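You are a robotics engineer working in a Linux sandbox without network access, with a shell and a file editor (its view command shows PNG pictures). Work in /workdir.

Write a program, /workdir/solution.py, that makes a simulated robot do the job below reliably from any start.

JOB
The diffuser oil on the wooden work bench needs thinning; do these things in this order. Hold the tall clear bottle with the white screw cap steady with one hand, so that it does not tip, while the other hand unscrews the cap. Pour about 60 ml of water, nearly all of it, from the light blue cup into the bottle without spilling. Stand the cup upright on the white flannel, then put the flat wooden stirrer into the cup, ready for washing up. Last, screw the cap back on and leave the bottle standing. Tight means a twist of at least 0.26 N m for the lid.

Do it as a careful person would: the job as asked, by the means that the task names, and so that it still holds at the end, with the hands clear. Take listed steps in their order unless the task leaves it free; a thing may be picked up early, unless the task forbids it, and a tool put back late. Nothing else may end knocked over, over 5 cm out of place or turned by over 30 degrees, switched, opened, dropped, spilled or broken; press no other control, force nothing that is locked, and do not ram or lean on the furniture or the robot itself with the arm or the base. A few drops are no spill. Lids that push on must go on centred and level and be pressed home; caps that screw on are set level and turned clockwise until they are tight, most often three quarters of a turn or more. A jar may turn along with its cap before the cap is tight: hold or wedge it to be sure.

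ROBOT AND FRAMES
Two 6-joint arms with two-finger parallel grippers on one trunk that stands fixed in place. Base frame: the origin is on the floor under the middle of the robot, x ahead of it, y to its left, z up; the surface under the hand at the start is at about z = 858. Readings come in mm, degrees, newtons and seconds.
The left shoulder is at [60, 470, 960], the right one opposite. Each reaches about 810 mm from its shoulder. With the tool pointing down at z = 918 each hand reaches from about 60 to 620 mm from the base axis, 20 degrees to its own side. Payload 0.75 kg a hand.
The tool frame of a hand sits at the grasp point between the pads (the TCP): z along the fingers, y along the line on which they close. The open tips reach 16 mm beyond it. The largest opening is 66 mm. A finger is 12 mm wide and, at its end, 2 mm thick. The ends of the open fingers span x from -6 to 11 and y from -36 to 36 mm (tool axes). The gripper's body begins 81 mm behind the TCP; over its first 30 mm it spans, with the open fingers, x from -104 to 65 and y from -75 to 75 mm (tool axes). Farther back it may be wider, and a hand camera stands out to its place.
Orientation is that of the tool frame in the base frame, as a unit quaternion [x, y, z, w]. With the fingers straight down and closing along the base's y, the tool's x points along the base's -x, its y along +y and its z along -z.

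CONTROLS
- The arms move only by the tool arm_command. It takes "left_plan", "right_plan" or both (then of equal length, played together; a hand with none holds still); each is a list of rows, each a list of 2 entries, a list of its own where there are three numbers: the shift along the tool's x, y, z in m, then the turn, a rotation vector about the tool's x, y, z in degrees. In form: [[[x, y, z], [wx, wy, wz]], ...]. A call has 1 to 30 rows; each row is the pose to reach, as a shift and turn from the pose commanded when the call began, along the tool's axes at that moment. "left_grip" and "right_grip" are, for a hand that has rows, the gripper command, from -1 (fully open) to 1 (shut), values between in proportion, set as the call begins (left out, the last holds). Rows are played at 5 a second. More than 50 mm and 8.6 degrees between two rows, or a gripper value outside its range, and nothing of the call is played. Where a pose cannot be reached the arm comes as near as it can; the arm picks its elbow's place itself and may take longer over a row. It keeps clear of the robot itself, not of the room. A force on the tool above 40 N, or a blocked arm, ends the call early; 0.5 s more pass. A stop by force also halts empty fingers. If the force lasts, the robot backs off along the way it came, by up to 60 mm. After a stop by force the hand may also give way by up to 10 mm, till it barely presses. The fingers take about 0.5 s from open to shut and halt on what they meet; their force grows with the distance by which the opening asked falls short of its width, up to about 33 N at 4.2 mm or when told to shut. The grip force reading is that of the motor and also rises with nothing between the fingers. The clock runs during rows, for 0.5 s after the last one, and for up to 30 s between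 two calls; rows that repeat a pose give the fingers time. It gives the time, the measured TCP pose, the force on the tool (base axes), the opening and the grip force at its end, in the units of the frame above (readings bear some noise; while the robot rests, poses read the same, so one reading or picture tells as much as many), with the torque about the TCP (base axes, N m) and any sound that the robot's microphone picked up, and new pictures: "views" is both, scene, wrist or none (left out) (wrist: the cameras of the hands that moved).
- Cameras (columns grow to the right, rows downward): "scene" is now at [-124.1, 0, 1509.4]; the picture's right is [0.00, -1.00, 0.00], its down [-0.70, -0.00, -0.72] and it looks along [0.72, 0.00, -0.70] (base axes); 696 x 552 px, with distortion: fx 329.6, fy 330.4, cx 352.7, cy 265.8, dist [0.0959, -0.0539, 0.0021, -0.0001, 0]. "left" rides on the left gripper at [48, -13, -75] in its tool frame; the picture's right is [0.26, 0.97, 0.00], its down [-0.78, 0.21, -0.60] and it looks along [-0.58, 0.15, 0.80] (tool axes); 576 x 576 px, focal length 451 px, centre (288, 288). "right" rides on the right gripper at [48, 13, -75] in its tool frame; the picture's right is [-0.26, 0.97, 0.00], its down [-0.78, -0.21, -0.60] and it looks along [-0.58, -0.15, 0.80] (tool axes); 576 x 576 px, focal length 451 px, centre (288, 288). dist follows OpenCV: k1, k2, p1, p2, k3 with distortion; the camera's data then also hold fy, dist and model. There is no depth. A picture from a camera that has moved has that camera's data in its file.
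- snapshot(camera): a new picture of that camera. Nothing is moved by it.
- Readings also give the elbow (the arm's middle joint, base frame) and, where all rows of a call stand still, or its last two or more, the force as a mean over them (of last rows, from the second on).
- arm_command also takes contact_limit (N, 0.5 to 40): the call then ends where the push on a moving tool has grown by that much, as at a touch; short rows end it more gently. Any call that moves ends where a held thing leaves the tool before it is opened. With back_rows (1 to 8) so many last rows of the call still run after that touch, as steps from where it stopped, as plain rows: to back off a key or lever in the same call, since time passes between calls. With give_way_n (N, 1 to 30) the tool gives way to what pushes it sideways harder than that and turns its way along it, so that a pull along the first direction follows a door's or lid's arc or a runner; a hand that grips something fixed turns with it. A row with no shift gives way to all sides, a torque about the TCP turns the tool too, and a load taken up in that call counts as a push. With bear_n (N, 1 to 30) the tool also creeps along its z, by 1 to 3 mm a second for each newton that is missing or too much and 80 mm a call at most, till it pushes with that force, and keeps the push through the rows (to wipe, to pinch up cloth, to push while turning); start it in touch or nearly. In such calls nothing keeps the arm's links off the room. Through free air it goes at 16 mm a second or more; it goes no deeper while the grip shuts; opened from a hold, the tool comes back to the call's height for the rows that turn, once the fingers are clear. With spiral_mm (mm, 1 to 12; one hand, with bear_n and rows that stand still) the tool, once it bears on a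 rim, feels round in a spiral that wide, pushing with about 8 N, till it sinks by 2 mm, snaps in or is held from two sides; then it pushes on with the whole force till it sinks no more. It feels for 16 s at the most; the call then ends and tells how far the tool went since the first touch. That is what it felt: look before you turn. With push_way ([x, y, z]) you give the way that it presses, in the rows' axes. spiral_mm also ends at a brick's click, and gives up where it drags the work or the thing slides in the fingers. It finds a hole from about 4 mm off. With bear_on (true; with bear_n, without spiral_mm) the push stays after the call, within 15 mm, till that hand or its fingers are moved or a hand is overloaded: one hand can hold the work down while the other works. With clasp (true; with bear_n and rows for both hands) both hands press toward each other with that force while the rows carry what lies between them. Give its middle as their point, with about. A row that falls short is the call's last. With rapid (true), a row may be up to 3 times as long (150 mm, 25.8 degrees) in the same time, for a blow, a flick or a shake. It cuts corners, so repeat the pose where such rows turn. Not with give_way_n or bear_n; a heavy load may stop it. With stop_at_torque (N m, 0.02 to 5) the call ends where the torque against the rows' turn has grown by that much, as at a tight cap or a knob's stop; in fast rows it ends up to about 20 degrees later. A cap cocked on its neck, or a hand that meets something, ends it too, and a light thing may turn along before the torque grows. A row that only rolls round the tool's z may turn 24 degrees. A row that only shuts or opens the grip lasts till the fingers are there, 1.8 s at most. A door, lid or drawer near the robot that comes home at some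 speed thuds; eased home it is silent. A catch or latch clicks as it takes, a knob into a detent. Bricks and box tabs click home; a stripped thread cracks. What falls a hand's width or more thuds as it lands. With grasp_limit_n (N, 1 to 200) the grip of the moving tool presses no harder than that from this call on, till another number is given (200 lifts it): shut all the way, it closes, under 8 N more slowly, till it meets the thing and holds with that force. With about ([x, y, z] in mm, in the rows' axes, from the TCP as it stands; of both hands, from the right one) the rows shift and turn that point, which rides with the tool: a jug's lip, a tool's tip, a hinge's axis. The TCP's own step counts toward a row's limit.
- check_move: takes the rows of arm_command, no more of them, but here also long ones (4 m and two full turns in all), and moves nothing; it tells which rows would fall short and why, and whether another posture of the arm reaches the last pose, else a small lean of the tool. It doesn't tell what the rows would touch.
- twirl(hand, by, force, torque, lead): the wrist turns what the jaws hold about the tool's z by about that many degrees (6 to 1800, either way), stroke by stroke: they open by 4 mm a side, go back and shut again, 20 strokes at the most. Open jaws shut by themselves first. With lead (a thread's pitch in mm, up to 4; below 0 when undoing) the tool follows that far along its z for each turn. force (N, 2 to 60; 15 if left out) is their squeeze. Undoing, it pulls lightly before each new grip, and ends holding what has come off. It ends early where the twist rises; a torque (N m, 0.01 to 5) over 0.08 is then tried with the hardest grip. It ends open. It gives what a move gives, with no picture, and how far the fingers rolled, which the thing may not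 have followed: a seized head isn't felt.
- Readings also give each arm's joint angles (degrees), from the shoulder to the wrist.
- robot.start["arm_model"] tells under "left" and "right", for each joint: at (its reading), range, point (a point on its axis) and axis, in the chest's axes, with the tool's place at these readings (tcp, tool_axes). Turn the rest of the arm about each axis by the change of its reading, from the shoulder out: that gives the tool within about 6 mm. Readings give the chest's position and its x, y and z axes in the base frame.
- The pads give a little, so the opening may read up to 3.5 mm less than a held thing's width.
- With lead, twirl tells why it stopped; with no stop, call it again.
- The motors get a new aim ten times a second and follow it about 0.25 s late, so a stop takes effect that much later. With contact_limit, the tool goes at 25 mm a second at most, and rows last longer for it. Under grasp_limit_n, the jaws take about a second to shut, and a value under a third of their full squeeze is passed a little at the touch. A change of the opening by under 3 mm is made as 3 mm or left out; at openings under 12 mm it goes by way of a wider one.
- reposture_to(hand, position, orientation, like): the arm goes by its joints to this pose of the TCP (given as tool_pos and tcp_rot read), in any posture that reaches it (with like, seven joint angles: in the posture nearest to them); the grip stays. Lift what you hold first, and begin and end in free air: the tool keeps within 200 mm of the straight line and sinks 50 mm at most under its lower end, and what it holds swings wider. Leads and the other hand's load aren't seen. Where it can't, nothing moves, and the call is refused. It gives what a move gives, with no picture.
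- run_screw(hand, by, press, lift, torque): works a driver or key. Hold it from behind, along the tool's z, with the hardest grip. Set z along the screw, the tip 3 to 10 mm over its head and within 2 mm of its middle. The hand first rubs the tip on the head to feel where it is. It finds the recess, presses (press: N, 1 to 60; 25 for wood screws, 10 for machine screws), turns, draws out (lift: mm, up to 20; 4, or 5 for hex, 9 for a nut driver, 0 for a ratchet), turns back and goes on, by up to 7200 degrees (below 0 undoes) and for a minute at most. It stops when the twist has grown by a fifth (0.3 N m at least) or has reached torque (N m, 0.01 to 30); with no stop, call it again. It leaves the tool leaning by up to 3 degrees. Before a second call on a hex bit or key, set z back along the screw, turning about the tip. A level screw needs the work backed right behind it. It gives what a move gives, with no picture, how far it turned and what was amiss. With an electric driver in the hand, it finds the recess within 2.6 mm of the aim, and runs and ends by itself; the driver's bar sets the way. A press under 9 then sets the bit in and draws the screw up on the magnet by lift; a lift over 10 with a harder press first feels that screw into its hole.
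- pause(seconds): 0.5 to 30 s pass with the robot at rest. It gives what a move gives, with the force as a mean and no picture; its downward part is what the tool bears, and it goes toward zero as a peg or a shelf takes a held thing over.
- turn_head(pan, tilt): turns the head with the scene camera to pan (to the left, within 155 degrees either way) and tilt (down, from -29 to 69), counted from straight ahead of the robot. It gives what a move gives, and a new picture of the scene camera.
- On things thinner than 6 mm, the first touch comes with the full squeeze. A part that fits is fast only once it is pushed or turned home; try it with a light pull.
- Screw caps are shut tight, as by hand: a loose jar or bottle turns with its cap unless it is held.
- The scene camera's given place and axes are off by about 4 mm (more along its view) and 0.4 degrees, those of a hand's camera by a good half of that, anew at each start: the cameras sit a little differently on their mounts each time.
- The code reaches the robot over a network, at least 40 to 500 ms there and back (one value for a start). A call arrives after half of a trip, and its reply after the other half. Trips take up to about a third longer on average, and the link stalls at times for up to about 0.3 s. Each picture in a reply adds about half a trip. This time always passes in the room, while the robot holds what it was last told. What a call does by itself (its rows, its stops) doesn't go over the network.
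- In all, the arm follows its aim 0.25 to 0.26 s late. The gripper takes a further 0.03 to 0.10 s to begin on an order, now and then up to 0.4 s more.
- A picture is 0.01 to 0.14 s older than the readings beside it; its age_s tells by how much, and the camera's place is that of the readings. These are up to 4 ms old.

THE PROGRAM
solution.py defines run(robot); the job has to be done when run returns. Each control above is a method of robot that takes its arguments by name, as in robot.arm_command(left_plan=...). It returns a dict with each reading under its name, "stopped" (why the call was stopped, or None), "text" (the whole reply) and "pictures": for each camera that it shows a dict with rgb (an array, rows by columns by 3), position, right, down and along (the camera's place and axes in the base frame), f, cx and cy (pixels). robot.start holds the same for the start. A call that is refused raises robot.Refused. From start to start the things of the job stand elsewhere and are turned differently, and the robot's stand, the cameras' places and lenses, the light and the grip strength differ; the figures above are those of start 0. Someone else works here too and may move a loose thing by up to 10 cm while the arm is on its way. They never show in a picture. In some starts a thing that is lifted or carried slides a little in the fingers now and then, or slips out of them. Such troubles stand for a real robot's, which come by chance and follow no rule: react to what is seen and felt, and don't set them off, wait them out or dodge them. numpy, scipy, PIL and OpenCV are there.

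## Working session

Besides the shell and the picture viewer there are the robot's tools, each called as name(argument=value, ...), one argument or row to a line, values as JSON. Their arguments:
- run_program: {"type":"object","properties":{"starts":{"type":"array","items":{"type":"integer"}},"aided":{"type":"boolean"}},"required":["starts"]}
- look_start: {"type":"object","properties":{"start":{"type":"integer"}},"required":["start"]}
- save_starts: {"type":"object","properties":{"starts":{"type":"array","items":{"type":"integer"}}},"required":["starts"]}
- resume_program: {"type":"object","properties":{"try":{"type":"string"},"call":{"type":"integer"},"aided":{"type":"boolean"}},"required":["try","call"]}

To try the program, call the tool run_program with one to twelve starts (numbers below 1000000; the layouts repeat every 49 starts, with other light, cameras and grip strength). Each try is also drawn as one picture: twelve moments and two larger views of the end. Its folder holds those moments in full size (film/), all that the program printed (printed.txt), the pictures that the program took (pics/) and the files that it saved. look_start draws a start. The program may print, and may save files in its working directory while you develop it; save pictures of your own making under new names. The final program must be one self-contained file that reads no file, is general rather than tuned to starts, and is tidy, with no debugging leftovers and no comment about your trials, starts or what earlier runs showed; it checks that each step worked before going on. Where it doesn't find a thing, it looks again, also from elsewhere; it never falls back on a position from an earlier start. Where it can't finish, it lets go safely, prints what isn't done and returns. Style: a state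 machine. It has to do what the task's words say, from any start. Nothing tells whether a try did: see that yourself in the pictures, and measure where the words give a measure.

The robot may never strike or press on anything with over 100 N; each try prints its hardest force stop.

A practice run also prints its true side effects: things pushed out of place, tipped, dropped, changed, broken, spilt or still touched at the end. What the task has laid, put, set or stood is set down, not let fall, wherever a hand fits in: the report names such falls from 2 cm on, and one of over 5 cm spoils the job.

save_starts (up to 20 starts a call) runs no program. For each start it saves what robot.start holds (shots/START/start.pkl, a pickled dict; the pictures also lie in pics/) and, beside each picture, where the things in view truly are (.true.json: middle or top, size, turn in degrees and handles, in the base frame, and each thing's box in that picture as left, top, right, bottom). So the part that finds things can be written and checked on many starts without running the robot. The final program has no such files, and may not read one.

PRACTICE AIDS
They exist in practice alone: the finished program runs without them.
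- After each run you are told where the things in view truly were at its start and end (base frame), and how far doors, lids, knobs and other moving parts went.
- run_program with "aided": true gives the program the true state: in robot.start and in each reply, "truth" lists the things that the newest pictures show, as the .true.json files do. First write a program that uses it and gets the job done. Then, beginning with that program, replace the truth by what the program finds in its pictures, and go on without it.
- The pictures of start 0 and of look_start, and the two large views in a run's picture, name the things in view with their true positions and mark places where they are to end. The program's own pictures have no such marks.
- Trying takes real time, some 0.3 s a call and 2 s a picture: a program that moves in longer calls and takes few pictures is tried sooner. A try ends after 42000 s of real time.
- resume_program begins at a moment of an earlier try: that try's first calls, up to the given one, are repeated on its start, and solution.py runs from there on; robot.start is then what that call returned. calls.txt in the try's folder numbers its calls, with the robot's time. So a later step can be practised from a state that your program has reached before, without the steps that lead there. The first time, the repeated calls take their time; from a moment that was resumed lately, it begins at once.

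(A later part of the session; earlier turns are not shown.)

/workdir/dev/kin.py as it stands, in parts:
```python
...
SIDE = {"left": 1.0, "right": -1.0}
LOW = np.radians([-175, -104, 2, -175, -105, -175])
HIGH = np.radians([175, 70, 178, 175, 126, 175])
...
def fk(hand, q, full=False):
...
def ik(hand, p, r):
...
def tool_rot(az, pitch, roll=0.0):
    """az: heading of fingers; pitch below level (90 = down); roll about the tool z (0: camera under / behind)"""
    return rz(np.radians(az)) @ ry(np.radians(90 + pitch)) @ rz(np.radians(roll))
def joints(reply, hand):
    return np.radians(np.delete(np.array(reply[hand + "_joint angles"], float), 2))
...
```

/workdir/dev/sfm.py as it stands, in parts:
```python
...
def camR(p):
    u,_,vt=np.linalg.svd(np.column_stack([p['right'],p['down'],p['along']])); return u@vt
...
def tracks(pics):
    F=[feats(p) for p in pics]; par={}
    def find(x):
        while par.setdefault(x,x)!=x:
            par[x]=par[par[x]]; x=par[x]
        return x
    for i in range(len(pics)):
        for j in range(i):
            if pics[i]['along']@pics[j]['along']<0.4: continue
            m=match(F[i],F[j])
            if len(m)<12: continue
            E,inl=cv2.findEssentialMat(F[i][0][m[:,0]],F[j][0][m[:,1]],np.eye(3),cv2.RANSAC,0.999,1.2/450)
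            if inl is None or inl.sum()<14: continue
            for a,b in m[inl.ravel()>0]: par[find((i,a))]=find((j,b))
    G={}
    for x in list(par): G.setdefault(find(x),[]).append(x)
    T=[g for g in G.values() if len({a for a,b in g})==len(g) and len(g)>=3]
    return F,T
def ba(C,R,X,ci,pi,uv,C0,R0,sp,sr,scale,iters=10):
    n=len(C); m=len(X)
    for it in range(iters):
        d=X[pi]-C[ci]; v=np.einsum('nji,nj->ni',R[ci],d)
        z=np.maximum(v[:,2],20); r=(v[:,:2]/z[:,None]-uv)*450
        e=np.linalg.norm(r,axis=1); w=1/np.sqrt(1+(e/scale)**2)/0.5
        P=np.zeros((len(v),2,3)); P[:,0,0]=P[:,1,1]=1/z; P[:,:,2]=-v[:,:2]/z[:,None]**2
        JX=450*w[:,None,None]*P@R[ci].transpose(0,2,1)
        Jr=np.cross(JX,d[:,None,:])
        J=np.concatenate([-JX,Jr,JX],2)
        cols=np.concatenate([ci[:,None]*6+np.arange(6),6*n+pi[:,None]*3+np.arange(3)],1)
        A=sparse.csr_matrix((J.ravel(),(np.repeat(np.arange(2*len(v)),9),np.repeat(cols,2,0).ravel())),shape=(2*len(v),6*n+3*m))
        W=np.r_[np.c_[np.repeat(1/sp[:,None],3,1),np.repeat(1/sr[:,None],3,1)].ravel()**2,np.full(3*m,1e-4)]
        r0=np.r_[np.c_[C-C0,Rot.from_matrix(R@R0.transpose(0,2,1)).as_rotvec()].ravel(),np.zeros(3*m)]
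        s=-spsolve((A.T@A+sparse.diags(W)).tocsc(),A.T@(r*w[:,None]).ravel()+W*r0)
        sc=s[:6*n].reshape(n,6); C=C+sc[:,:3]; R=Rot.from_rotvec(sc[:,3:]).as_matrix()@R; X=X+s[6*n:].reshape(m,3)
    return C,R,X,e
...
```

run_program(
  starts=[0,49],
  aided=true,
)

```text
start 0: the program ran to its end; ended at 421 s after 173 calls; force stops 0; side effects: none; picture: runs/004_start0/film.png
truly, at the start (base frame, mm): diffuser oil bottle middle [488.0, 181.0, 964.0], turned -166.0 degrees; soaking beaker middle [410.0, 404.0, 901.0], turned -110.0 degrees; face flannel middle [435.0, -187.0, 861.0], its own corners [[351.0, -110.0, 861.0], [358.0, -267.0, 861.0], [515.0, -262.0, 861.0], [508.0, -105.0, 861.0]], 100% lying open; wooden stirrer middle [295.0, 185.0, 861.0], turned 111.0 degrees; lid middle [488.0, 181.0, 1059.0], turned -166.0 degrees; make-up brush middle [573.0, 460.0, 865.0], turned -74.0 degrees; spare brush head middle [559.0, 584.0, 865.0], turned -96.0 degrees; stud press lever middle [680.0, -296.0, 1085.0], turned to -0.0 degrees (shut 0.0, open 32.0); rechargeable battery middle [600.0, 313.0, 869.0], turned -86.0 degrees
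truly, at the end (base frame, mm): diffuser oil bottle middle [488.0, 181.0, 964.0], turned -166.0 degrees; soaking beaker middle [410.0, 404.0, 901.0], turned -110.0 degrees; face flannel middle [435.0, -187.0, 861.0], its own corners [[351.0, -110.0, 861.0], [358.0, -267.0, 861.0], [515.0, -262.0, 861.0], [508.0, -105.0, 861.0]], 100% lying open; wooden stirrer middle [295.0, 185.0, 861.0], turned 111.0 degrees; lid middle [488.0, 181.0, 1059.0], turned -166.0 degrees; stud press lever middle [680.0, -296.0, 1085.0], turned to -0.0 degrees (shut 0.0, open 32.0); leather tab middle [612.0, -241.0, 862.0], turned -78.0 degrees; label roll middle [634.0, -129.0, 873.0], turned -86.0 degrees; electric toothbrush power button middle [636.0, 31.0, 958.0], slid to -0.0 (shut 0.0, open 3.0); leather tab middle [620.0, -341.0, 862.0], turned -98.0 degrees; electric toothbrush middle [651.0, 33.0, 965.0], turned -86.0 degrees
truly, parts that move: stud press lever turns from 0 (shut) to 32 (open) degrees: -0 at the start, -0 to -0 on the way, -0 at the end; stud press ram slides from 0 (shut) to 37 (open) mm: 0 at the start, 0 to 0 on the way, 0 at the end; electric toothbrush power button slides from 0 (shut) to 3 (open) mm: -0 at the start, -0 to -0 on the way, -0 at the end; hot towel cabinet door turns from 0 (shut) to 88 (open) degrees: 0 at the start, 0 to 0 on the way, 0 at the end; label printer print button slides from 0 (shut) to 3 (open) mm: -0 at the start, -0 to -0 on the way, -0 at the end; ultrasonic cleaner start button slides from 0 (shut) to 3 (open) mm: -0 at the start, -0 to -0 on the way, -0 at the end
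0.9  0.6]
[ 0.3 -0.1  0.5  0.   0.1  0.1] [ 0.1  1.8  0.4  0.3 -0.2 -0.1]
[0.2 0.9 0.2 0.  0.4 0.2] [ 0.2  2.   0.2  0.1  0.3 -0.2]
[ 0.2  1.4  0.2  0.   0.  -0. ] [ 0.   1.9  0.1 -0.2  0.5  0.2]
[ 0.   0.7 -0.2 -0.1  0.3 -0. ] [ 0.1  2.   0.7  0.3  0.  -0.1]
[ 0.1  0.2  0.4  0.2  0.3 -0.3] [-0.1  1.6 -0.1  0.  -0.1 -0.1]
[ 0.3  0.6 -0.2 -0.  -0.2 -0. ] [-0.1  1.   0.6 -0.1  0.3 -0. ]
[-0.2  0.3  0.4 -0.1  0.2 -0. ] [ 0.1 -0.3  1.5  0.  -0.4 -0.4]
[-0.1  1.   0.1  0.  -0.2  0. ] [-0.1  2.   0.1  0.2  0.3 -0.6]
[-0.2  0.  -0.1 -0.1  0.4 -0.1] [ 0.   1.6  1.1 -0.3 -0.1  0.5]
[ 0.   0.1  0.7 -0.2 -0.3  0. ] [-0.3  1.7  0.1  0.1  0.2 -0.6]
[ 0.3  0.1 -0.2 -0.3  0.4 -0.2] [-0.3  1.5  0.8  0.   0.   0. ]
[ 0.1  0.2  0.3 -0.   0.1  0. ] [-0.1  0.9  0.4  0.   0.2  0.1]
[ 0.2  0.3  0.6 -0.2  0.  -0.1] [-0.1  0.6  0.1  0.2  0.7 -0.4]
[ 0.4  1.5  0.9 -0.6 -0.1 -0. ] [-0.1  0.7  1.  -0.2 -0.1 -0.2]
[-0.1  0.1  0.9 -0.2 -0.3 -0.1] [-0.1 -0.   0.5 -0.1 -0.1 -0.1]
[ 0.   1.   0.7 -0.3  0.3 -0.4] [-0.2 -0.   0.2  0.2  0.5 -0.3]
[-0.3  1.1  0.2  0.4  0.4 -0.8] [-0.3  1.6  0.1  0.1  0.4 -0.4]
[-0.4 -0.1  0.8  0.4 -0.1 -0.1] [-0.2  0.1  0.7 -0.2 -0.2 -0.1]
[ 0.1  0.   0.7 -0.  -0.2  0.2] [ 0.   0.   1.1 -0.2 -0.1 -0.6]
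[-0.4  1.6 -0.2  0.7  0.4 -0.3] [-0.3  1.7 -0.  -0.1  0.3  0.2]
[-0.2  0.9  0.   0.5 -0.3 -0.3] [-0.1  1.6  0.1 -0.4  0.1 -0.2]
[-0.2  0.2  0.1  0.2 -0.1 -0.2] [-0.1 -0.1  0.3 -0.3  0.1  0. ]
[-0.1  0.5  0.4  0.6  0.  -0.5] [-0.2 -0.1  0.7 -0.1 -0.2 -0.5]
[-0.   0.8  0.7  0.5 -0.1 -0.5] [-0.1 -0.   0.6  0.   0.2 -0. ]
[-0.2  1.1  0.7 -0.1 -0.1 -0.1] [ 0.2  0.2  0.6 -0.7 -0.2 -0.3]
[-0.3  1.1 -0.   0.5  0.5 -0.2] [-0.   0.2  0.8 -0.1  0.1 -0.1]
[ 0.   0.3  0.3  0.3 -0.1 -0.1] [-0.3 -0.   1.   0.4  0.1 -0.3]
[ 0.2  1.3  0.1 -0.   0.2 -0.1] [ 0.   1.8  0.3 -0.5 -0.3 -0.3]
[ 0.3  0.2  0.5 -0.6 -0.1 -0.1] [ 0.   1.2  0.8 -0.3  0.2 -0.6]
[ 0.3  1.3 -0.1 -0.2  0.2 -0.1] [-0.2  0.2  0.6 -0.3  0.5  0.2]
[ 0.1  1.2  0.  -0.4  0.5 -0.3] [ 0.1 -0.2  1.3 -0.1 -0.3 -0.3]
[-0.   1.1  0.7 -0.7  0.2 -0.2] [ 0.1  0.4  1.2  0.  -0.3 -0.2]
[-0.   1.1  0.1 -0.1 -0.  -0.2] [-0.3  1.4  0.8  0.1 -0.1 -0.3]
[-0.1  1.1  1.  -0.1 -0.2 -0.3] [-0.1  2.1  1.  -0.2 -0.2 -0.4]
[-0.3  1.1  0.9 -0.4 -0.1 -0.4] [ 0.   2.1  0.4 -0.   0.2 -0.1]
[-0.2  1.   0.7 -0.3 -0.1  0.2] [-0.1  1.7  0.9 -0.1 -0.7 -0.3]
[ 0.2 -0.4  0.2 -0.5 -0.5 -0. ] [ 0.1  1.9  0.3 -0.  -0.3 -0.1]
[-0.1  1.6  0.9 -0.   0.2  0.2] [-0.   1.1  0.3 -0.2 -0.5 -0.2]
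[-0.1  0.4  0.9 -0.4 -0.  -0.1] [-0.3 -0.2  0.4  0.5  0.  -0.4]

start 49: the program ran to its end; ended at 408 s after 173 calls; force stops 0; side effects: none; picture: runs/004_start49/film.png
truly, at the start (base frame, mm): diffuser oil bottle middle [488.0, 181.0, 971.0], turned -166.0 degrees; soaking beaker middle [410.0, 404.0, 907.0], turned -110.0 degrees; face flannel middle [435.0, -187.0, 867.0], its own corners [[351.0, -110.0, 867.0], [358.0, -267.0, 867.0], [515.0, -262.0, 867.0], [508.0, -105.0, 867.0]], 100% lying open; wooden stirrer middle [295.0, 185.0, 867.0], turned 111.0 degrees; lid middle [488.0, 181.0, 1066.0], turned -166.0 degrees; make-up brush middle [573.0, 460.0, 871.0], turned -74.0 degrees; spare brush head middle [559.0, 584.0, 872.0], turned -96.0 degrees; stud press lever middle [680.0, -296.0, 1092.0], turned to -0.0 degrees (shut 0.0, open 32.0); rechargeable battery middle [600.0, 313.0, 875.0], turned -86.0 degrees
truly, at the end (base frame, mm): diffuser oil bottle middle [488.0, 181.0, 971.0], turned -166.0 degrees; soaking beaker middle [410.0, 404.0, 907.0], turned -110.0 degrees; face flannel middle [435.0, -187.0, 867.0], its own corners [[351.0, -110.0, 867.0], [358.0, -267.0, 867.0], [515.0, -262.0, 867.0], [508.0, -105.0, 867.0]], 100% lying open; wooden stirrer middle [295.0, 185.0, 867.0], turned 111.0 degrees; lid middle [488.0, 181.0, 1066.0], turned -166.0 degrees; stud press lever middle [680.0, -296.0, 1092.0], turned to -0.0 degrees (shut 0.0, open 32.0); leather tab middle [612.0, -241.0, 869.0], turned -78.0 degrees; label roll middle [634.0, -129.0, 879.0], turned -86.0 degrees; electric toothbrush power button middle [636.0, 31.0, 964.0], slid to -0.0 (shut 0.0, open 3.0); leather tab middle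 [620.0, -341.0, 869.0], turned -98.0 degrees; electric toothbrush middle [651.0, 33.0, 972.0], turned -86.0 degrees
truly, parts that move: stud press lever turns from 0 (shut) to 32 (open) degrees: -0 at the start, -0 to -0 on the way, -0 at the end; stud press ram slides from 0 (shut) to 37 (open) mm: 0 at the start, 0 to 0 on the way, 0 at the end; electric toothbrush power button slides from 0 (shut) to 3 (open) mm: -0 at the start, -0 to -0 on the way, -0 at the end; hot towel cabinet door turns from 0 (shut) to 88 (open) degrees: 0 at the start, 0 to 0 on the way, 0 at the end; label printer print button slides from 0 (shut) to 3 (open) mm: -0 at the start, -0 to -0 on the way, -0 at the end; ultrasonic cleaner start button slides from 0 (shut) to 3 (open) mm: -0 at the start, -0 to -0 on the way, -0 at the end
.1]
[ 0.2 -0.2  0.7 -0.2  0.   0.2] [ 0.1  1.9  0.   0.3 -0.1 -0.2]
[ 0.   0.8  0.4  0.   0.4 -0.1] [-0.   2.   0.1  0.8  0.4 -0.9]
[-0.   1.3  0.3  0.2 -0.2 -0.1] [-0.2  1.8  0.2 -0.1 -0.   0.3]
[-0.1  0.6  0.3  0.  -0.1 -0. ] [ 0.1  1.8  0.9 -0.4 -0.5  0.5]
[ 0.1  0.1  0.6  0.   0.1 -0.3] [ 0.   1.5  0.1 -0.6 -0.2  0.8]
[ 0.1  0.5  0.   0.1 -0.1 -0.1] [-0.   0.9  0.7 -0.2  0.5  0.2]
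[-0.3  0.1  0.7  0.   0.   0.3] [ 0.3 -0.1  1.2 -0.5 -0.3 -0. ]
[ 0.5  1.2 -0.2 -0.3  0.   0.3] [-0.1  1.8  0.3  0.4  0.4 -0.6]
[ 0.  -0.1 -0.1 -0.3  0.5  0.2] [-0.2  1.6  0.5  0.1  0.1 -0.2]
[ 0.3  0.2  0.3 -0.5 -0.   0.4] [-0.2  1.5  0.2  0.1  0.2 -0.2]
[ 0.1  0.2 -0.2 -0.3  0.4 -0.2] [ 0.1  1.6  0.5 -0.6  0.1  0.5]
[ 0.2  0.2  0.3 -0.   0.   0. ] [-0.   1.  -0.1  0.2  0.4 -0.3]
[-0.   0.3  0.6 -0.2  0.  -0.1] [ 0.2  0.7 -0.1 -0.2  0.3 -0.3]
[ 0.   1.4  0.4 -0.4  0.  -0. ] [-0.3  0.8  1.1  0.2 -0.3 -0.2]
[-0.2  0.2  0.5 -0.1 -0.2 -0. ] [-0.2  0.1  0.5  0.3 -0.  -0.2]
[ 0.   1.   0.2 -0.1  0.4 -0.1] [-0.1  0.1  0.7  0.2 -0.   0. ]
[-0.3  1.1 -0.   0.1  0.7 -0.6] [ 0.2  1.5  0.4 -0.1 -0.1 -0.5]
[-0.4 -0.2  0.8  0.1  0.   0.2] [-0.3  0.   0.8 -0.2 -0.3 -0.1]
[ 0.2  0.1  0.6  0.1 -0.2  0.2] [ 0.1  0.1  0.8 -0.4 -0.1 -0.1]
[-0.2  1.6 -0.3  0.6  0.4 -0.3] [-0.4  1.6  0.4  0.1  0.4  0. ]
[ 0.1  0.9 -0.2  0.3  0.1 -0.2] [-0.1  1.7 -0.2 -0.5  0.3 -0. ]
[ 0.2  0.2  0.4 -0.1  0.1  0.2] [-0.3 -0.2  0.3 -0.1  0.2  0.1]
[ 0.2  0.5  0.8  0.1 -0.1  0. ] [-0.2 -0.1  0.6 -0.3 -0.2  0.1]
[ 0.1  0.8  0.8  0.2 -0.3 -0.1] [-0.2 -0.   0.7  0.   0.2 -0. ]
[-0.4  1.1  0.8  0.2 -0.4  0.1] [-0.1  0.2  0.6 -0.3 -0.2 -0.3]
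[-0.2  1.2  0.1  0.1  0.3 -0.2] [-0.   0.2  0.5  0.   0.2 -0.1]
[ 0.1  0.2  0.6  0.4  0.  -0. ] [-0.3  0.2  0.6  0.3  0.3 -0.3]
[ 0.1  1.3 -0.   0.2  0.4 -0.4] [ 0.   1.9  0.2 -0.5 -0.3 -0.6]
[ 0.1  0.1  0.7 -0.5 -0.1 -0.2] [-0.1  1.6  0.1 -0.3  0.3 -0.1]
[-0.   1.1  0.1 -0.   0.4 -0.6] [-0.2  0.1  0.8  0.   0.3  0.2]
[ 0.1  1.1  0.  -0.3  0.4 -0.5] [-0.1 -0.1  1.2  0.3 -0.1 -0.5]
[-0.2  0.9  0.7 -0.3  0.3 -0.4] [ 0.   0.5  1.3  0.1 -0.3  0. ]
[-0.2  1.   0.2  0.1  0.1 -0.4] [-0.2  1.5  1.3  0.1 -0.6 -0.1]
[ 0.   1.   0.9 -0.4 -0.1 -0.1] [-0.1  2.   1.1 -0.3 -0.3 -0.3]
[ 0.   0.8  1.  -0.4 -0.3  0. ] [ 0.   1.8  0.9  0.3 -0.1 -0.4]
[-0.2  1.   0.8  0.1 -0.  -0.2] [-0.5  2.   0.8  0.4 -0.  -0.5]
[ 0.3  0.  -0.2 -0.5 -0.4  0.1] [ 0.   2.   0.2  0.3 -0.3 -0.2]
[-0.3  1.5  0.8 -0.1  0.1  0.1] [-0.   1.   0.6 -0.3 -0.8 -0.5]
[-0.4  0.5  1.  -0.2  0.1 -0.3] [-0.2 -0.1  0.2  0.4  0.1 -0.4]
```

```bash
cd /workdir/dev && python3 - <<'E'
s=open('sfm.py').read()
s=s.replace("""        s=-spsolve((A.T@A+sparse.diags(W)).tocsc(),A.T@(r*w[:,None]).ravel()+W*r0)
""","""        H=(A.T@A+sparse.diags(W)).tocsr(); g=A.T@(r*w[:,None]).ravel()+W*r0
        V=np.tile(np.eye(3)*1e-4,(m,1,1)); np.add.at(V,pi,JX.transpose(0,2,1)@JX)
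        Vi=sparse.bsr_matrix((np.linalg.inv(V),np.arange(m),np.arange(m+1))).tocsr(); B=H[:6*n,6*n:]
        s1=-np.linalg.solve((H[:6*n,:6*n]-B@Vi@B.T).toarray(),g[:6*n]-B@(Vi@g[6*n:]))
        s=np.r_[s1,-Vi@(g[6*n:]+B.T@s1)]
""").replace("cv2.RANSAC,0.999,1.2/450)","cv2.USAC_FAST,0.99,1.2/450,300)")
open('sfm.py','w').write(s)
E
export OMP_NUM_THREADS=1 OPENBLAS_NUM_THREADS=1
time (python3 sfm.py ../runs/004_start0 | grep -v '^left\|^right' & python3 sfm.py ../runs/004_start49 | grep -v '^left\|^right'; wait)
sed -i "s/for use in .*/for use in (['q','t','b','r'],['q','t','b','r','w'],['q','t','b','g','r','w']):/" fit1.py
for r in 0 49; do python3 fit1.py ../runs/004_start$r | sed 's/array//g'; done
```

```text
2837 0.9031164011006592 0.3616284522822852
scene 149 [-4.4 -3.7  2.5] [ 0.   0.  -0.3]
scene 128 [-3.5 -7.1  0.8] [ 0.  -0.  -0.2]
scene 126 [-3.9 -1.   3.6] [-0.1  0.1 -0.3]
3208 0.9208912395206211 0.38155028176241323
scene 199 [-4.  -4.   1.6] [-0.2 -0.2  0.1]
scene 155 [-2.4 -5.2  3. ] [-0.1 -0.1  0.2]
scene 170 [-3.8 -1.   4.3] [-0.2  0.2  0.1]
left rms mm [0.33 0.47 0.59] deg [0.04 0.05 0.05] {'q': ([ 0.16, -0.27,  0.5 , -0.8 ,  1.38, -2.86]), 't': ([ 0.26, -0.08,  0.08]), 'b': ([ 7.83, -2.34,  0.8 ]), 'r': ([-0.03, -0.01])}
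left rms mm [0.32 0.44 0.58] deg [0.04 0.05 0.05] {'q': ([ 0.13, -0.26,  0.49, -0.84,  1.37, -2.92]), 't': ([ 0.28, -0.03,  0.1 ]), 'b': ([ 7.54, -2.95,  0.9 ]), 'r': ([-0.07, -0.  ]), 'w': ([-0.09,  0.04])}
left rms mm [0.31 0.43 0.58] deg [0.04 0.05 0.04] {'q': ([ 0.12, -0.25,  0.64, -0.83,  1.37, -2.92]), 't': ([ 0.28, -0.03,  0.04]), 'b': ([ 7.56, -2.92,  0.87]), 'g': ([-0.01, -0.04, -0.  , -0.05]), 'r': ([-0.07, -0.01]), 'w': ([-0.08,  0.05])}
right rms mm [0.36 0.57 1.  ] deg [0.1  0.15 0.05] {'q': ([ 1.03,  0.11, -0.14, -3.46,  0.42, -1.8 ]), 't': ([-0.53, -0.04,  0.42]), 'b': ([2.59, 3.33, 1.58]), 'r': ([0.4 , 0.12])}
right rms mm [0.32 0.3  0.88] deg [0.03 0.09 0.03] {'q': ([ 1.09, -0.05, -0.2 , -3.29,  0.39, -1.63]), 't': ([-0.42,  0.08,  0.15]), 'b': ([2.84, 1.21, 1.54]), 'r': ([0.33, 0.15]), 'w': ([-0.36,  0.15])}
right rms mm [0.33 0.3  0.87] deg [0.03 0.09 0.03] {'q': ([ 1.09, -0.04, -0.04, -3.27,  0.38, -1.63]), 't': ([-0.48,  0.08,  0.27]), 'b': ([2.99, 1.21, 1.62]), 'g': ([-0.  , -0.03,  0.1 ,  0.05]), 'r': ([0.33, 0.16]), 'w': ([-0.35,  0.1 ])}
left rms mm [0.35 0.49 0.72] deg [0.07 0.08 0.05] {'q': ([ 0.42, -0.27,  0.56, -0.93,  1.38, -3.2 ]), 't': ([-0.46, -1.58,  1.24]), 'b': ([ 9.64, -0.46,  2.7 ]), 'r': ([-0.09,  0.19])}
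left rms mm [0.34 0.53 0.64] deg [0.05 0.06 0.04] {'q': ([ 0.44, -0.33,  0.54, -0.87,  1.37, -3.14]), 't': ([-0.43, -1.63,  1.11]), 'b': ([9.69, 0.32, 2.67]), 'r': ([-0.05,  0.2 ]), 'w': ([0.14, 0.07])}
left rms mm [0.33 0.51 0.62] deg [0.06 0.07 0.04] {'q': ([ 0.44, -0.33,  0.77, -0.85,  1.38, -3.14]), 't': ([-0.42, -1.63,  1.01]), 'b': ([9.75, 0.36, 2.62]), 'g': ([-0.01, -0.06, -0.02, -0.08]), 'r': ([-0.06,  0.19]), 'w': ([0.16, 0.08])}
right rms mm [0.23 0.35 0.47] deg [0.04 0.03 0.02] {'q': ([ 0.74,  0.07, -0.24, -3.31,  0.39, -1.71]), 't': ([-0.2 ,  2.11,  0.16]), 'b': ([-0.79,  4.57, -1.74]), 'r': ([-0.04, -0.28])}
right rms mm [0.24 0.24 0.29] deg [0.03 0.03 0.02] {'q': ([ 0.78,  0.02, -0.25, -3.25,  0.38, -1.62]), 't': ([-0.17,  2.18,  0.02]), 'b': ([-0.45,  3.61, -1.88]), 'r': ([-0.07, -0.28]), 'w': ([-0.15,  0.01])}
right rms mm [0.23 0.24 0.28] deg [0.03 0.03 0.02] {'q': ([ 0.78,  0.01, -0.27, -3.23,  0.39, -1.61]), 't': ([-0.2 ,  2.18,  0.07]), 'b': ([-0.34,  3.57, -1.85]), 'g': ([ 0.  ,  0.01,  0.05, -0.04]), 'r': ([-0.08, -0.28]), 'w': ([-0.15, -0.01])}
real	0m24.543s
user	0m43.485s
sys	0m2.291s
```

```bash
cd /workdir/dev && cat > fit2.py <<'E'
import pickle,sys
from kin import *
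np.set_printoptions(suppress=True,linewidth=200,precision=3)
def grav(h,q):
    p,r,ax,pt=fk(h,q,True)
    ms=[(0.8,(pt[1]+pt[2])/2,1),(0.7,(pt[2]+pt[3])/2,2),(0.9,pt[3]+r[:,2]*80-r[:,0]*10,5)]
    return np.array([sum(np.cross(c-pt[j],[0,0,-9.81*m/1000])@ax[j] for m,c,l in ms if l>=j) for j in range(6)])
for run in sys.argv[1:]:
  log=pickle.load(open(run+'/log.pkl','rb'))
  for h in SIDE:
    D=[];qp=joints(log[0][2],h);N=[]
    for k,cmd,r in log:
        if k=='move': qm=joints(r,h)
        if k!='look': continue
        q=joints(r,h); qc=min(ik(h,*cmd[h]),key=lambda a:abs(a-q).sum())
        N.append(np.degrees(q-qm))
        D.append((np.degrees(q-qc),grav(h,q),np.degrees(q-qp))); qp=q
    D=np.array(D)
    print('creep',np.std(N,0))
    for j in range(6):
        E=D[abs(D[:,2,j])>3]
        s=np.sign(E[:,2,j])
        B=np.c_[s,s*abs(E[:,1,j])*(j in(1,2)),E[:,1,j]*(j<5),np.ones(len(E))]
        c2=np.linalg.lstsq(B,E[:,0,j],rcond=None)[0]
        print(h,j,len(E),'s,s|g|,g,1',c2,(B@c2-E[:,0,j]).std().round(2))
E
python3 fit2.py ../runs/004_start0 ../runs/004_start49; head -32 ../runs/004_start0/printed.txt | grep -v right_
python3 - <<'E'
import pickle,numpy as np
import matplotlib
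E
```

```text
creep [0.079 0.041 0.074 0.084 0.086 0.089]
left 0 24 s,s|g|,g,1 [-0.157  0.     0.    -0.045] 0.12
left 1 26 s,s|g|,g,1 [-0.6   -0.064  0.204  0.131] 0.13
left 2 27 s,s|g|,g,1 [ 1.048 -0.372  0.25  -0.663] 0.18
left 3 26 s,s|g|,g,1 [-0.114  0.     0.666  0.058] 0.22
left 4 26 s,s|g|,g,1 [-0.251  0.     0.369  0.028] 0.14
left 5 28 s,s|g|,g,1 [-0.141  0.     0.    -0.041] 0.18
creep [0.072 0.049 0.085 0.122 0.076 0.078]
right 0 24 s,s|g|,g,1 [-0.076  0.     0.    -0.064] 0.13
right 1 24 s,s|g|,g,1 [-0.348 -0.138  0.18   0.12 ] 0.16
right 2 28 s,s|g|,g,1 [-0.002 -0.077 -0.117  1.02 ] 0.24
right 3 27 s,s|g|,g,1 [-0.019  0.     0.318  0.004] 0.2
right 4 26 s,s|g|,g,1 [-0.291 -0.     0.079 -0.013] 0.21
right 5 28 s,s|g|,g,1 [-0.248  0.     0.    -0.089] 0.29
creep [0.075 0.047 0.083 0.095 0.062 0.102]
left 0 24 s,s|g|,g,1 [-0.212  0.     0.    -0.037] 0.15
left 1 25 s,s|g|,g,1 [-0.475 -0.099  0.172  0.246] 0.1
left 2 27 s,s|g|,g,1 [ 0.187 -0.159  0.33  -0.943] 0.15
left 3 26 s,s|g|,g,1 [-0.145  0.     0.569  0.027] 0.19
left 4 26 s,s|g|,g,1 [-0.248  0.     0.192  0.126] 0.15
left 5 28 s,s|g|,g,1 [-0.272  0.     0.    -0.018] 0.18
creep [0.049 0.053 0.095 0.097 0.092 0.113]
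right 0 24 s,s|g|,g,1 [-0.165  0.     0.    -0.092] 0.1
right 1 24 s,s|g|,g,1 [-0.249 -0.152  0.144  0.293] 0.12
right 2 28 s,s|g|,g,1 [-0.894  0.17  -0.245  1.424] 0.2
right 3 27 s,s|g|,g,1 [-0.176  0.     0.345  0.059] 0.23
right 4 26 s,s|g|,g,1 [-0.29   0.    -0.106  0.004] 0.17
right 5 28 s,s|g|,g,1 [-0.141  0.     0.    -0.165] 0.21
clock: 1.0
left_tool_pos: [299.5, 469.3, 1196.0]
left_tcp_rot: [0.0, 1.0, 0.0, -0.003]
left_force: [-9.0, -1.3, -12.7]
left_moment: [0.05, -0.39, 0.07]
left_grip_width: 66.1
left_grip_force: 0.0
left_joint angles: [0.2, -16.7, 0.0, 80.7, 0.0, 116.3, 0.1]
left_elbow: [30.8, 470.1, 1264.1]
chest position: [0.1, 0.1, 960.0]
chest axes: [[1.0, 0.0, 0.0], [0.0, 1.0, 0.0], [0.0, 0.0, 1.0]]
head pan, tilt: [0.0, 44.1]
clock: 2.1
left_tool_pos: [299.6, 469.3, 1196.5]
left_tcp_rot: [0.0, 1.0, 0.0, -0.003]
left_force: [-9.2, -1.9, -12.9]
left_moment: [0.04, -0.41, 0.05]
left_grip_width: 66.1
left_grip_force: 0.1
left_joint angles: [0.2, -16.6, 0.0, 80.5, 0.0, 116.4, 0.1]
left_elbow: [30.9, 470.0, 1264.9]Traceback (most recent call last):
  File "<stdin>", line 2, in <module>
ModuleNotFoundError: No module named 'matplotlib'
```

```bash
cd /workdir/dev && cat > design.py <<'E'
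from sfm import *
np.set_printoptions(suppress=True,linewidth=200,precision=2)
items,C,R,X,ci,pi,uv,D=pickle.load(open('../runs/004_start49/sfm.pkl','rb'))
cnt=np.bincount(pi,minlength=len(X)); X=X[cnt>=4]
print(np.histogram(X[:,2],np.arange(850,880,2)))
print('high',np.percentile(X[X[:,2]>1150],[0,5,50,95],axis=0))
print('mid',np.percentile(X[(X[:,2]>1090)&(X[:,2]<1150)],[0,5,50,95],axis=0))
X=X[(X[:,2]<1150)&(X[:,2]>840)]
BODY=np.array([[0,36,16],[0,-36,16],[65,0,-75],[40,75,-81],[40,-75,-81],[-40,75,-81],[-40,-75,-81],[-104,30,-81],[-104,-30,-81],[-104,0,-140],[50,0,-200],[-50,0,-200],[0,50,-200],[0,-50,-200],[0,0,-250]],float)
def safe(h,q):
    p,R=fk(h,q); P=p+BODY@R.T
    y=P[:,1]*SIDE[h]
    return np.all((P[:,2]>1125+np.clip(P[:,0]-430,0,45))&(P[:,0]<620)) and y.min()>25 and y.max()<600 and P[:,0].min()>60 and P[:,2].max()<1500 and q[4]>0.35
def cam(h,q,x):
    s=SIDE[h]; p,R=fk(h,q+np.radians(x[:6]))
    M=np.array([[.26*s,.97,0],[-.78,.21*s,-.6],[-.58,.15*s,.8]]).T; u,_,v=np.linalg.svd(M); M=u@v
    return p+x[6:9]+R@(np.array([48,-13*s,-75])+x[9:12]),R@Rot.from_rotvec(x[12:15],degrees=True).as_matrix()@M
def tcp(h,q,x):
    p,R=fk(h,q+np.radians(x[:6])); return p+x[6:9],R
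def jac(f,h,q):
    p,R=f(h,q,np.zeros(15)); J=np.zeros((6,37)); o=0 if h=='left' else 15
    for i in range(15):
        a,B=f(h,q,np.eye(15)[i]*1e-3); J[:,o+i]=np.r_[a-p,Rot.from_matrix(B@R.T).as_rotvec()]*1e3
    return p,R,J,J[:,o:o+6]
def info(h,q):
    c,R,J,Jq=jac(cam,h,q)
    J[:3,30:33]=np.eye(3); J[:3,33:36]=np.cross(np.eye(3),c).T/57; J[3:,33:36]=np.eye(3)/57; J[:3,36]=c/100
    d=X-c; v=d@R; u=v[:,:2]/v[:,2:]
    ok=(v[:,2]>50)&(abs(u)<.62).all(1)&((abs(u[:,0])<.35)|(u[:,1]<-.3))
    if ok.sum()<250: return None
    d,v=d[ok],v[ok]; z=v[:,2]
    P=np.zeros((len(v),2,3)); P[:,0,0]=P[:,1,1]=1/z; P[:,:,2]=-v[:,:2]/z[:,None]**2
    JX=450*P@R.T; A=np.concatenate([-JX,np.cross(JX,d[:,None,:])],2).reshape(-1,6)
    S=np.linalg.inv(A.T@A*0.05/0.6**2)+Jq@Jq.T*.06**2
    return J.T@np.linalg.solve(S,J)
rng=np.random.default_rng(0); cand={}
for h in SIDE:
    cand[h]=[]
    while len(cand[h])<400:
        p=np.array([rng.uniform(150,620),SIDE[h]*rng.uniform(60,600),rng.uniform(1130,1330)])
        tgt=np.array([rng.uniform(560,700),SIDE[h]*rng.uniform(-200,300)+100,880])
        a=tgt-p; a/=np.linalg.norm(a)
        if a[2]>-0.55 or a[0]<0.25: continue
        Rt=(Rot.from_rotvec(a*rng.uniform(-3.14,3.14))*Rot.align_vectors([a],[[-.58,.15*SIDE[h],.8]])[0]).as_matrix()
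        s=[q for q in ik(h,p,Rt) if q[4]>0 and np.all(q>LOW+.15) and np.all(q<HIGH-.12) and q[2]>.6]
        if not s: continue
        q=np.radians(np.round(np.degrees(s[0])))
        if safe(h,q):
            I=info(h,q)
            if I is not None: cand[h].append((q,I))
Wk=[]
for h in SIDE:
    s=SIDE[h]
    for p,Rt in [((400,100*s,1060),tool_rot(0,90)),((400,-100*s,1030),tool_rot(-60*s,10)),((450,300*s,870),tool_rot(60,90)),((400,0,930),tool_rot(-50*s,60)),((400,100*s,1130),tool_rot(-40*s,0,90))]:
        J=jac(tcp,h,ik(h,np.array(p,float),Rt)[0])[2]; J[3:]*=200
        c=np.array(p,float); J[:3,30:33]=np.eye(3); J[:3,33:36]=np.cross(np.eye(3),c).T/57; J[:3,36]=c/100
        Wk.append(J)
Wk=np.vstack(Wk); Q=Wk.T@Wk/10
H0=np.diag(1/np.r_[np.tile(np.r_[[1.5]*3,[4]*3,[8]*3,[2]*3,[.3]*3],2),[50]*3,[5]*3,5]**2)
q0=np.radians([0,-19.3,90.9,0,108.8,0])
sel={h:[cand[h][i] for i in range(9)] for h in SIDE}
for it in range(4):
    for k in range(9):
        for h in SIDE:
            H=H0+sum(I for g in SIDE for j,(q,I) in enumerate(sel[g]) if (g,j)!=(h,k))
            c=[np.trace(np.linalg.solve(H+I,Q))+10*any(np.abs(q-o).max()<.3 for j,(o,_) in enumerate(sel[h]) if j!=k) for q,I in cand[h]]
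            sel[h][k]=cand[h][int(np.argmin(c))]
    print(np.sqrt(min(c)))
import itertools
for h in SIDE:
    qs=[q0]+[q for q,I in sel[h]]; n=len(qs)
    Dm=np.array([[np.abs(a-b).sum()+100*(not all(safe(h,a+(b-a)*u) for u in np.linspace(0,1,30))) for a in qs] for b in qs])
    best=min(itertools.permutations(range(1,n)),key=lambda o:Dm[0,o[0]]+Dm[o[-1],0]+sum(Dm[a,b] for a,b in zip(o,o[1:])))
    print(h,Dm[0,best[0]]+Dm[best[-1],0]+sum(Dm[a,b] for a,b in zip(best,best[1:])),[[int(round(v)) for v in np.degrees(qs[i])] for i in best])
    for i in best: c,Rc=cam(h,qs[i],np.zeros(15)); print('   ',c.round(),(c+Rc[:,2]*(860-c[2])/Rc[2,2]).round())
E
time python3 design.py
```

```text
(array([  1,   1,   1,   8,  13,  43, 105, 181, 128, 164,  64,  61,  40,  48]), array([850, 852, 854, 856, 858, 860, 862, 864, 866, 868, 870, 872, 874, 876, 878]))
high [[1047.93 -159.35 1158.16]
 [1048.87  -60.01 1158.44]
 [1053.15  544.09 1164.07]
 [1094.35  573.52 1181.8 ]]
mid [[1021.98 -398.83 1091.64]
 [1025.14 -398.33 1093.02]
 [1080.84  288.37 1105.1 ]
 [1115.95 1003.26 1138.88]]
2.382169161782395
2.377732189485825
2.3772943532379687
2.377159081798
left 35.10206191610996 [[-6, -61, 132, 81, 72, 67], [-8, 11, 61, 78, 108, 46], [7, 19, 47, 60, 104, 55], [82, 5, 60, -20, 118, 87], [80, -2, 88, -63, 91, -41], [63, 13, 70, -74, 101, -120], [50, 20, 51, -52, 78, -153], [81, -24, 112, -68, 35, -162], [-26, -40, 106, 18, 84, -119]]
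    [ 144.  351. 1294.] [615. -99. 860.]
    [ 410.  400. 1335.] [ 660. -105.  860.]
    [ 435.  298. 1311.] [609.  35. 860.]
    [ 105.  107. 1247.] [592. 355. 860.]
    [ 231.  191. 1243.] [ 699. -113.  860.]
    [ 365.  165. 1286.] [585. 404. 860.]
    [ 476.  146. 1298.] [650. 278. 860.]
    [ 160.  124. 1284.] [672. -69. 860.]
    [ 239.  566. 1240.] [585. 138. 860.]
right 43.67162854340211 [[-7, 9, 55, 18, 112, -85], [-6, 7, 76, 91, 83, 74], [30, 22, 46, 38, 91, 34], [-42, -53, 131, 84, 77, 116], [14, -62, 129, 50, 58, 68], [73, -9, 96, -44, 48, 163], [63, -16, 102, -74, 38, -83], [56, 25, 43, -50, 87, -129], [79, -20, 88, -32, 116, 13]]
    [ 427. -526. 1245.] [595. -31. 860.]
    [ 472. -390. 1340.] [696. 273. 860.]
    [ 389. -157. 1246.] [680. 101. 860.]
    [ 245. -478. 1288.] [608.  18. 860.]
    [ 137. -332. 1265.] [ 631. -134.  860.]
    [ 225.  -67. 1244.] [ 621. -113.  860.]
    [ 313. -196. 1311.] [714. 323. 860.]
    [ 442. -124. 1288.] [ 586. -132.  860.]
    [ 123. -300. 1255.] [ 679. -151.  860.]
real	0m4.448s
user	0m4.595s
sys	0m0.048s
```

```bash
cd /workdir/dev && python3 - <<'E'
import pickle
from sfm import *
np.set_printoptions(suppress=True,linewidth=200,precision=3)
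L=[]
for run in ('004_start0','004_start49'):
  log=pickle.load(open(f'../runs/{run}/log.pkl','rb'))
  for h in SIDE:
    M=[]
    for k,c,r in log:
        L.append(np.r_[np.linalg.norm(r[h+'_force']),np.linalg.norm(r[h+'_moment']),np.degrees(joints(r,h))])
        if h in r['pictures']:
            p,R=fk(h,joints(r,h)); pc=r['pictures'][h]
            M.append(np.r_[R.T@(pc['position']-p),Rot.from_matrix(R.T@camR(pc)).as_rotvec(degrees=True)])
    print(h,np.mean(M,0),np.std(M,0))
L=np.array(L)
for a in range(20,120,10):
    k=(L[:,4]>a)&(L[:,4]<=a+10)
    if k.any(): print(a,k.sum(),L[k,0].mean().round(1),L[k,0].max().round(1),L[k,1].max().round(2))
E
```

```text
left [ 47.998 -11.934 -75.111 -31.205 -23.986  72.353] [0.2   0.204 0.178 0.062 0.046 0.042]
right [ 46.958  12.623 -75.122 -25.708 -33.421 100.855] [0.238 0.249 0.237 0.055 0.069 0.039]
left [ 47.962 -11.885 -75.123 -31.185 -24.012  72.321] [0.222 0.148 0.164 0.057 0.05  0.035]
right [ 46.9    12.621 -75.083 -25.72  -33.424 100.783] [0.225 0.197 0.25  0.076 0.065 0.036]
20 8 13.2 28.4 0.45
30 22 17.6 34.8 0.5
40 16 23.4 27.4 0.5
50 62 14.4 25.4 0.51
60 84 15.2 22.5 0.54
70 86 13.2 20.6 0.52
80 170 10.6 19.6 0.55
90 128 11.2 17.9 0.54
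100 58 10.7 15.1 0.5
110 21 10.7 14.3 0.47
```

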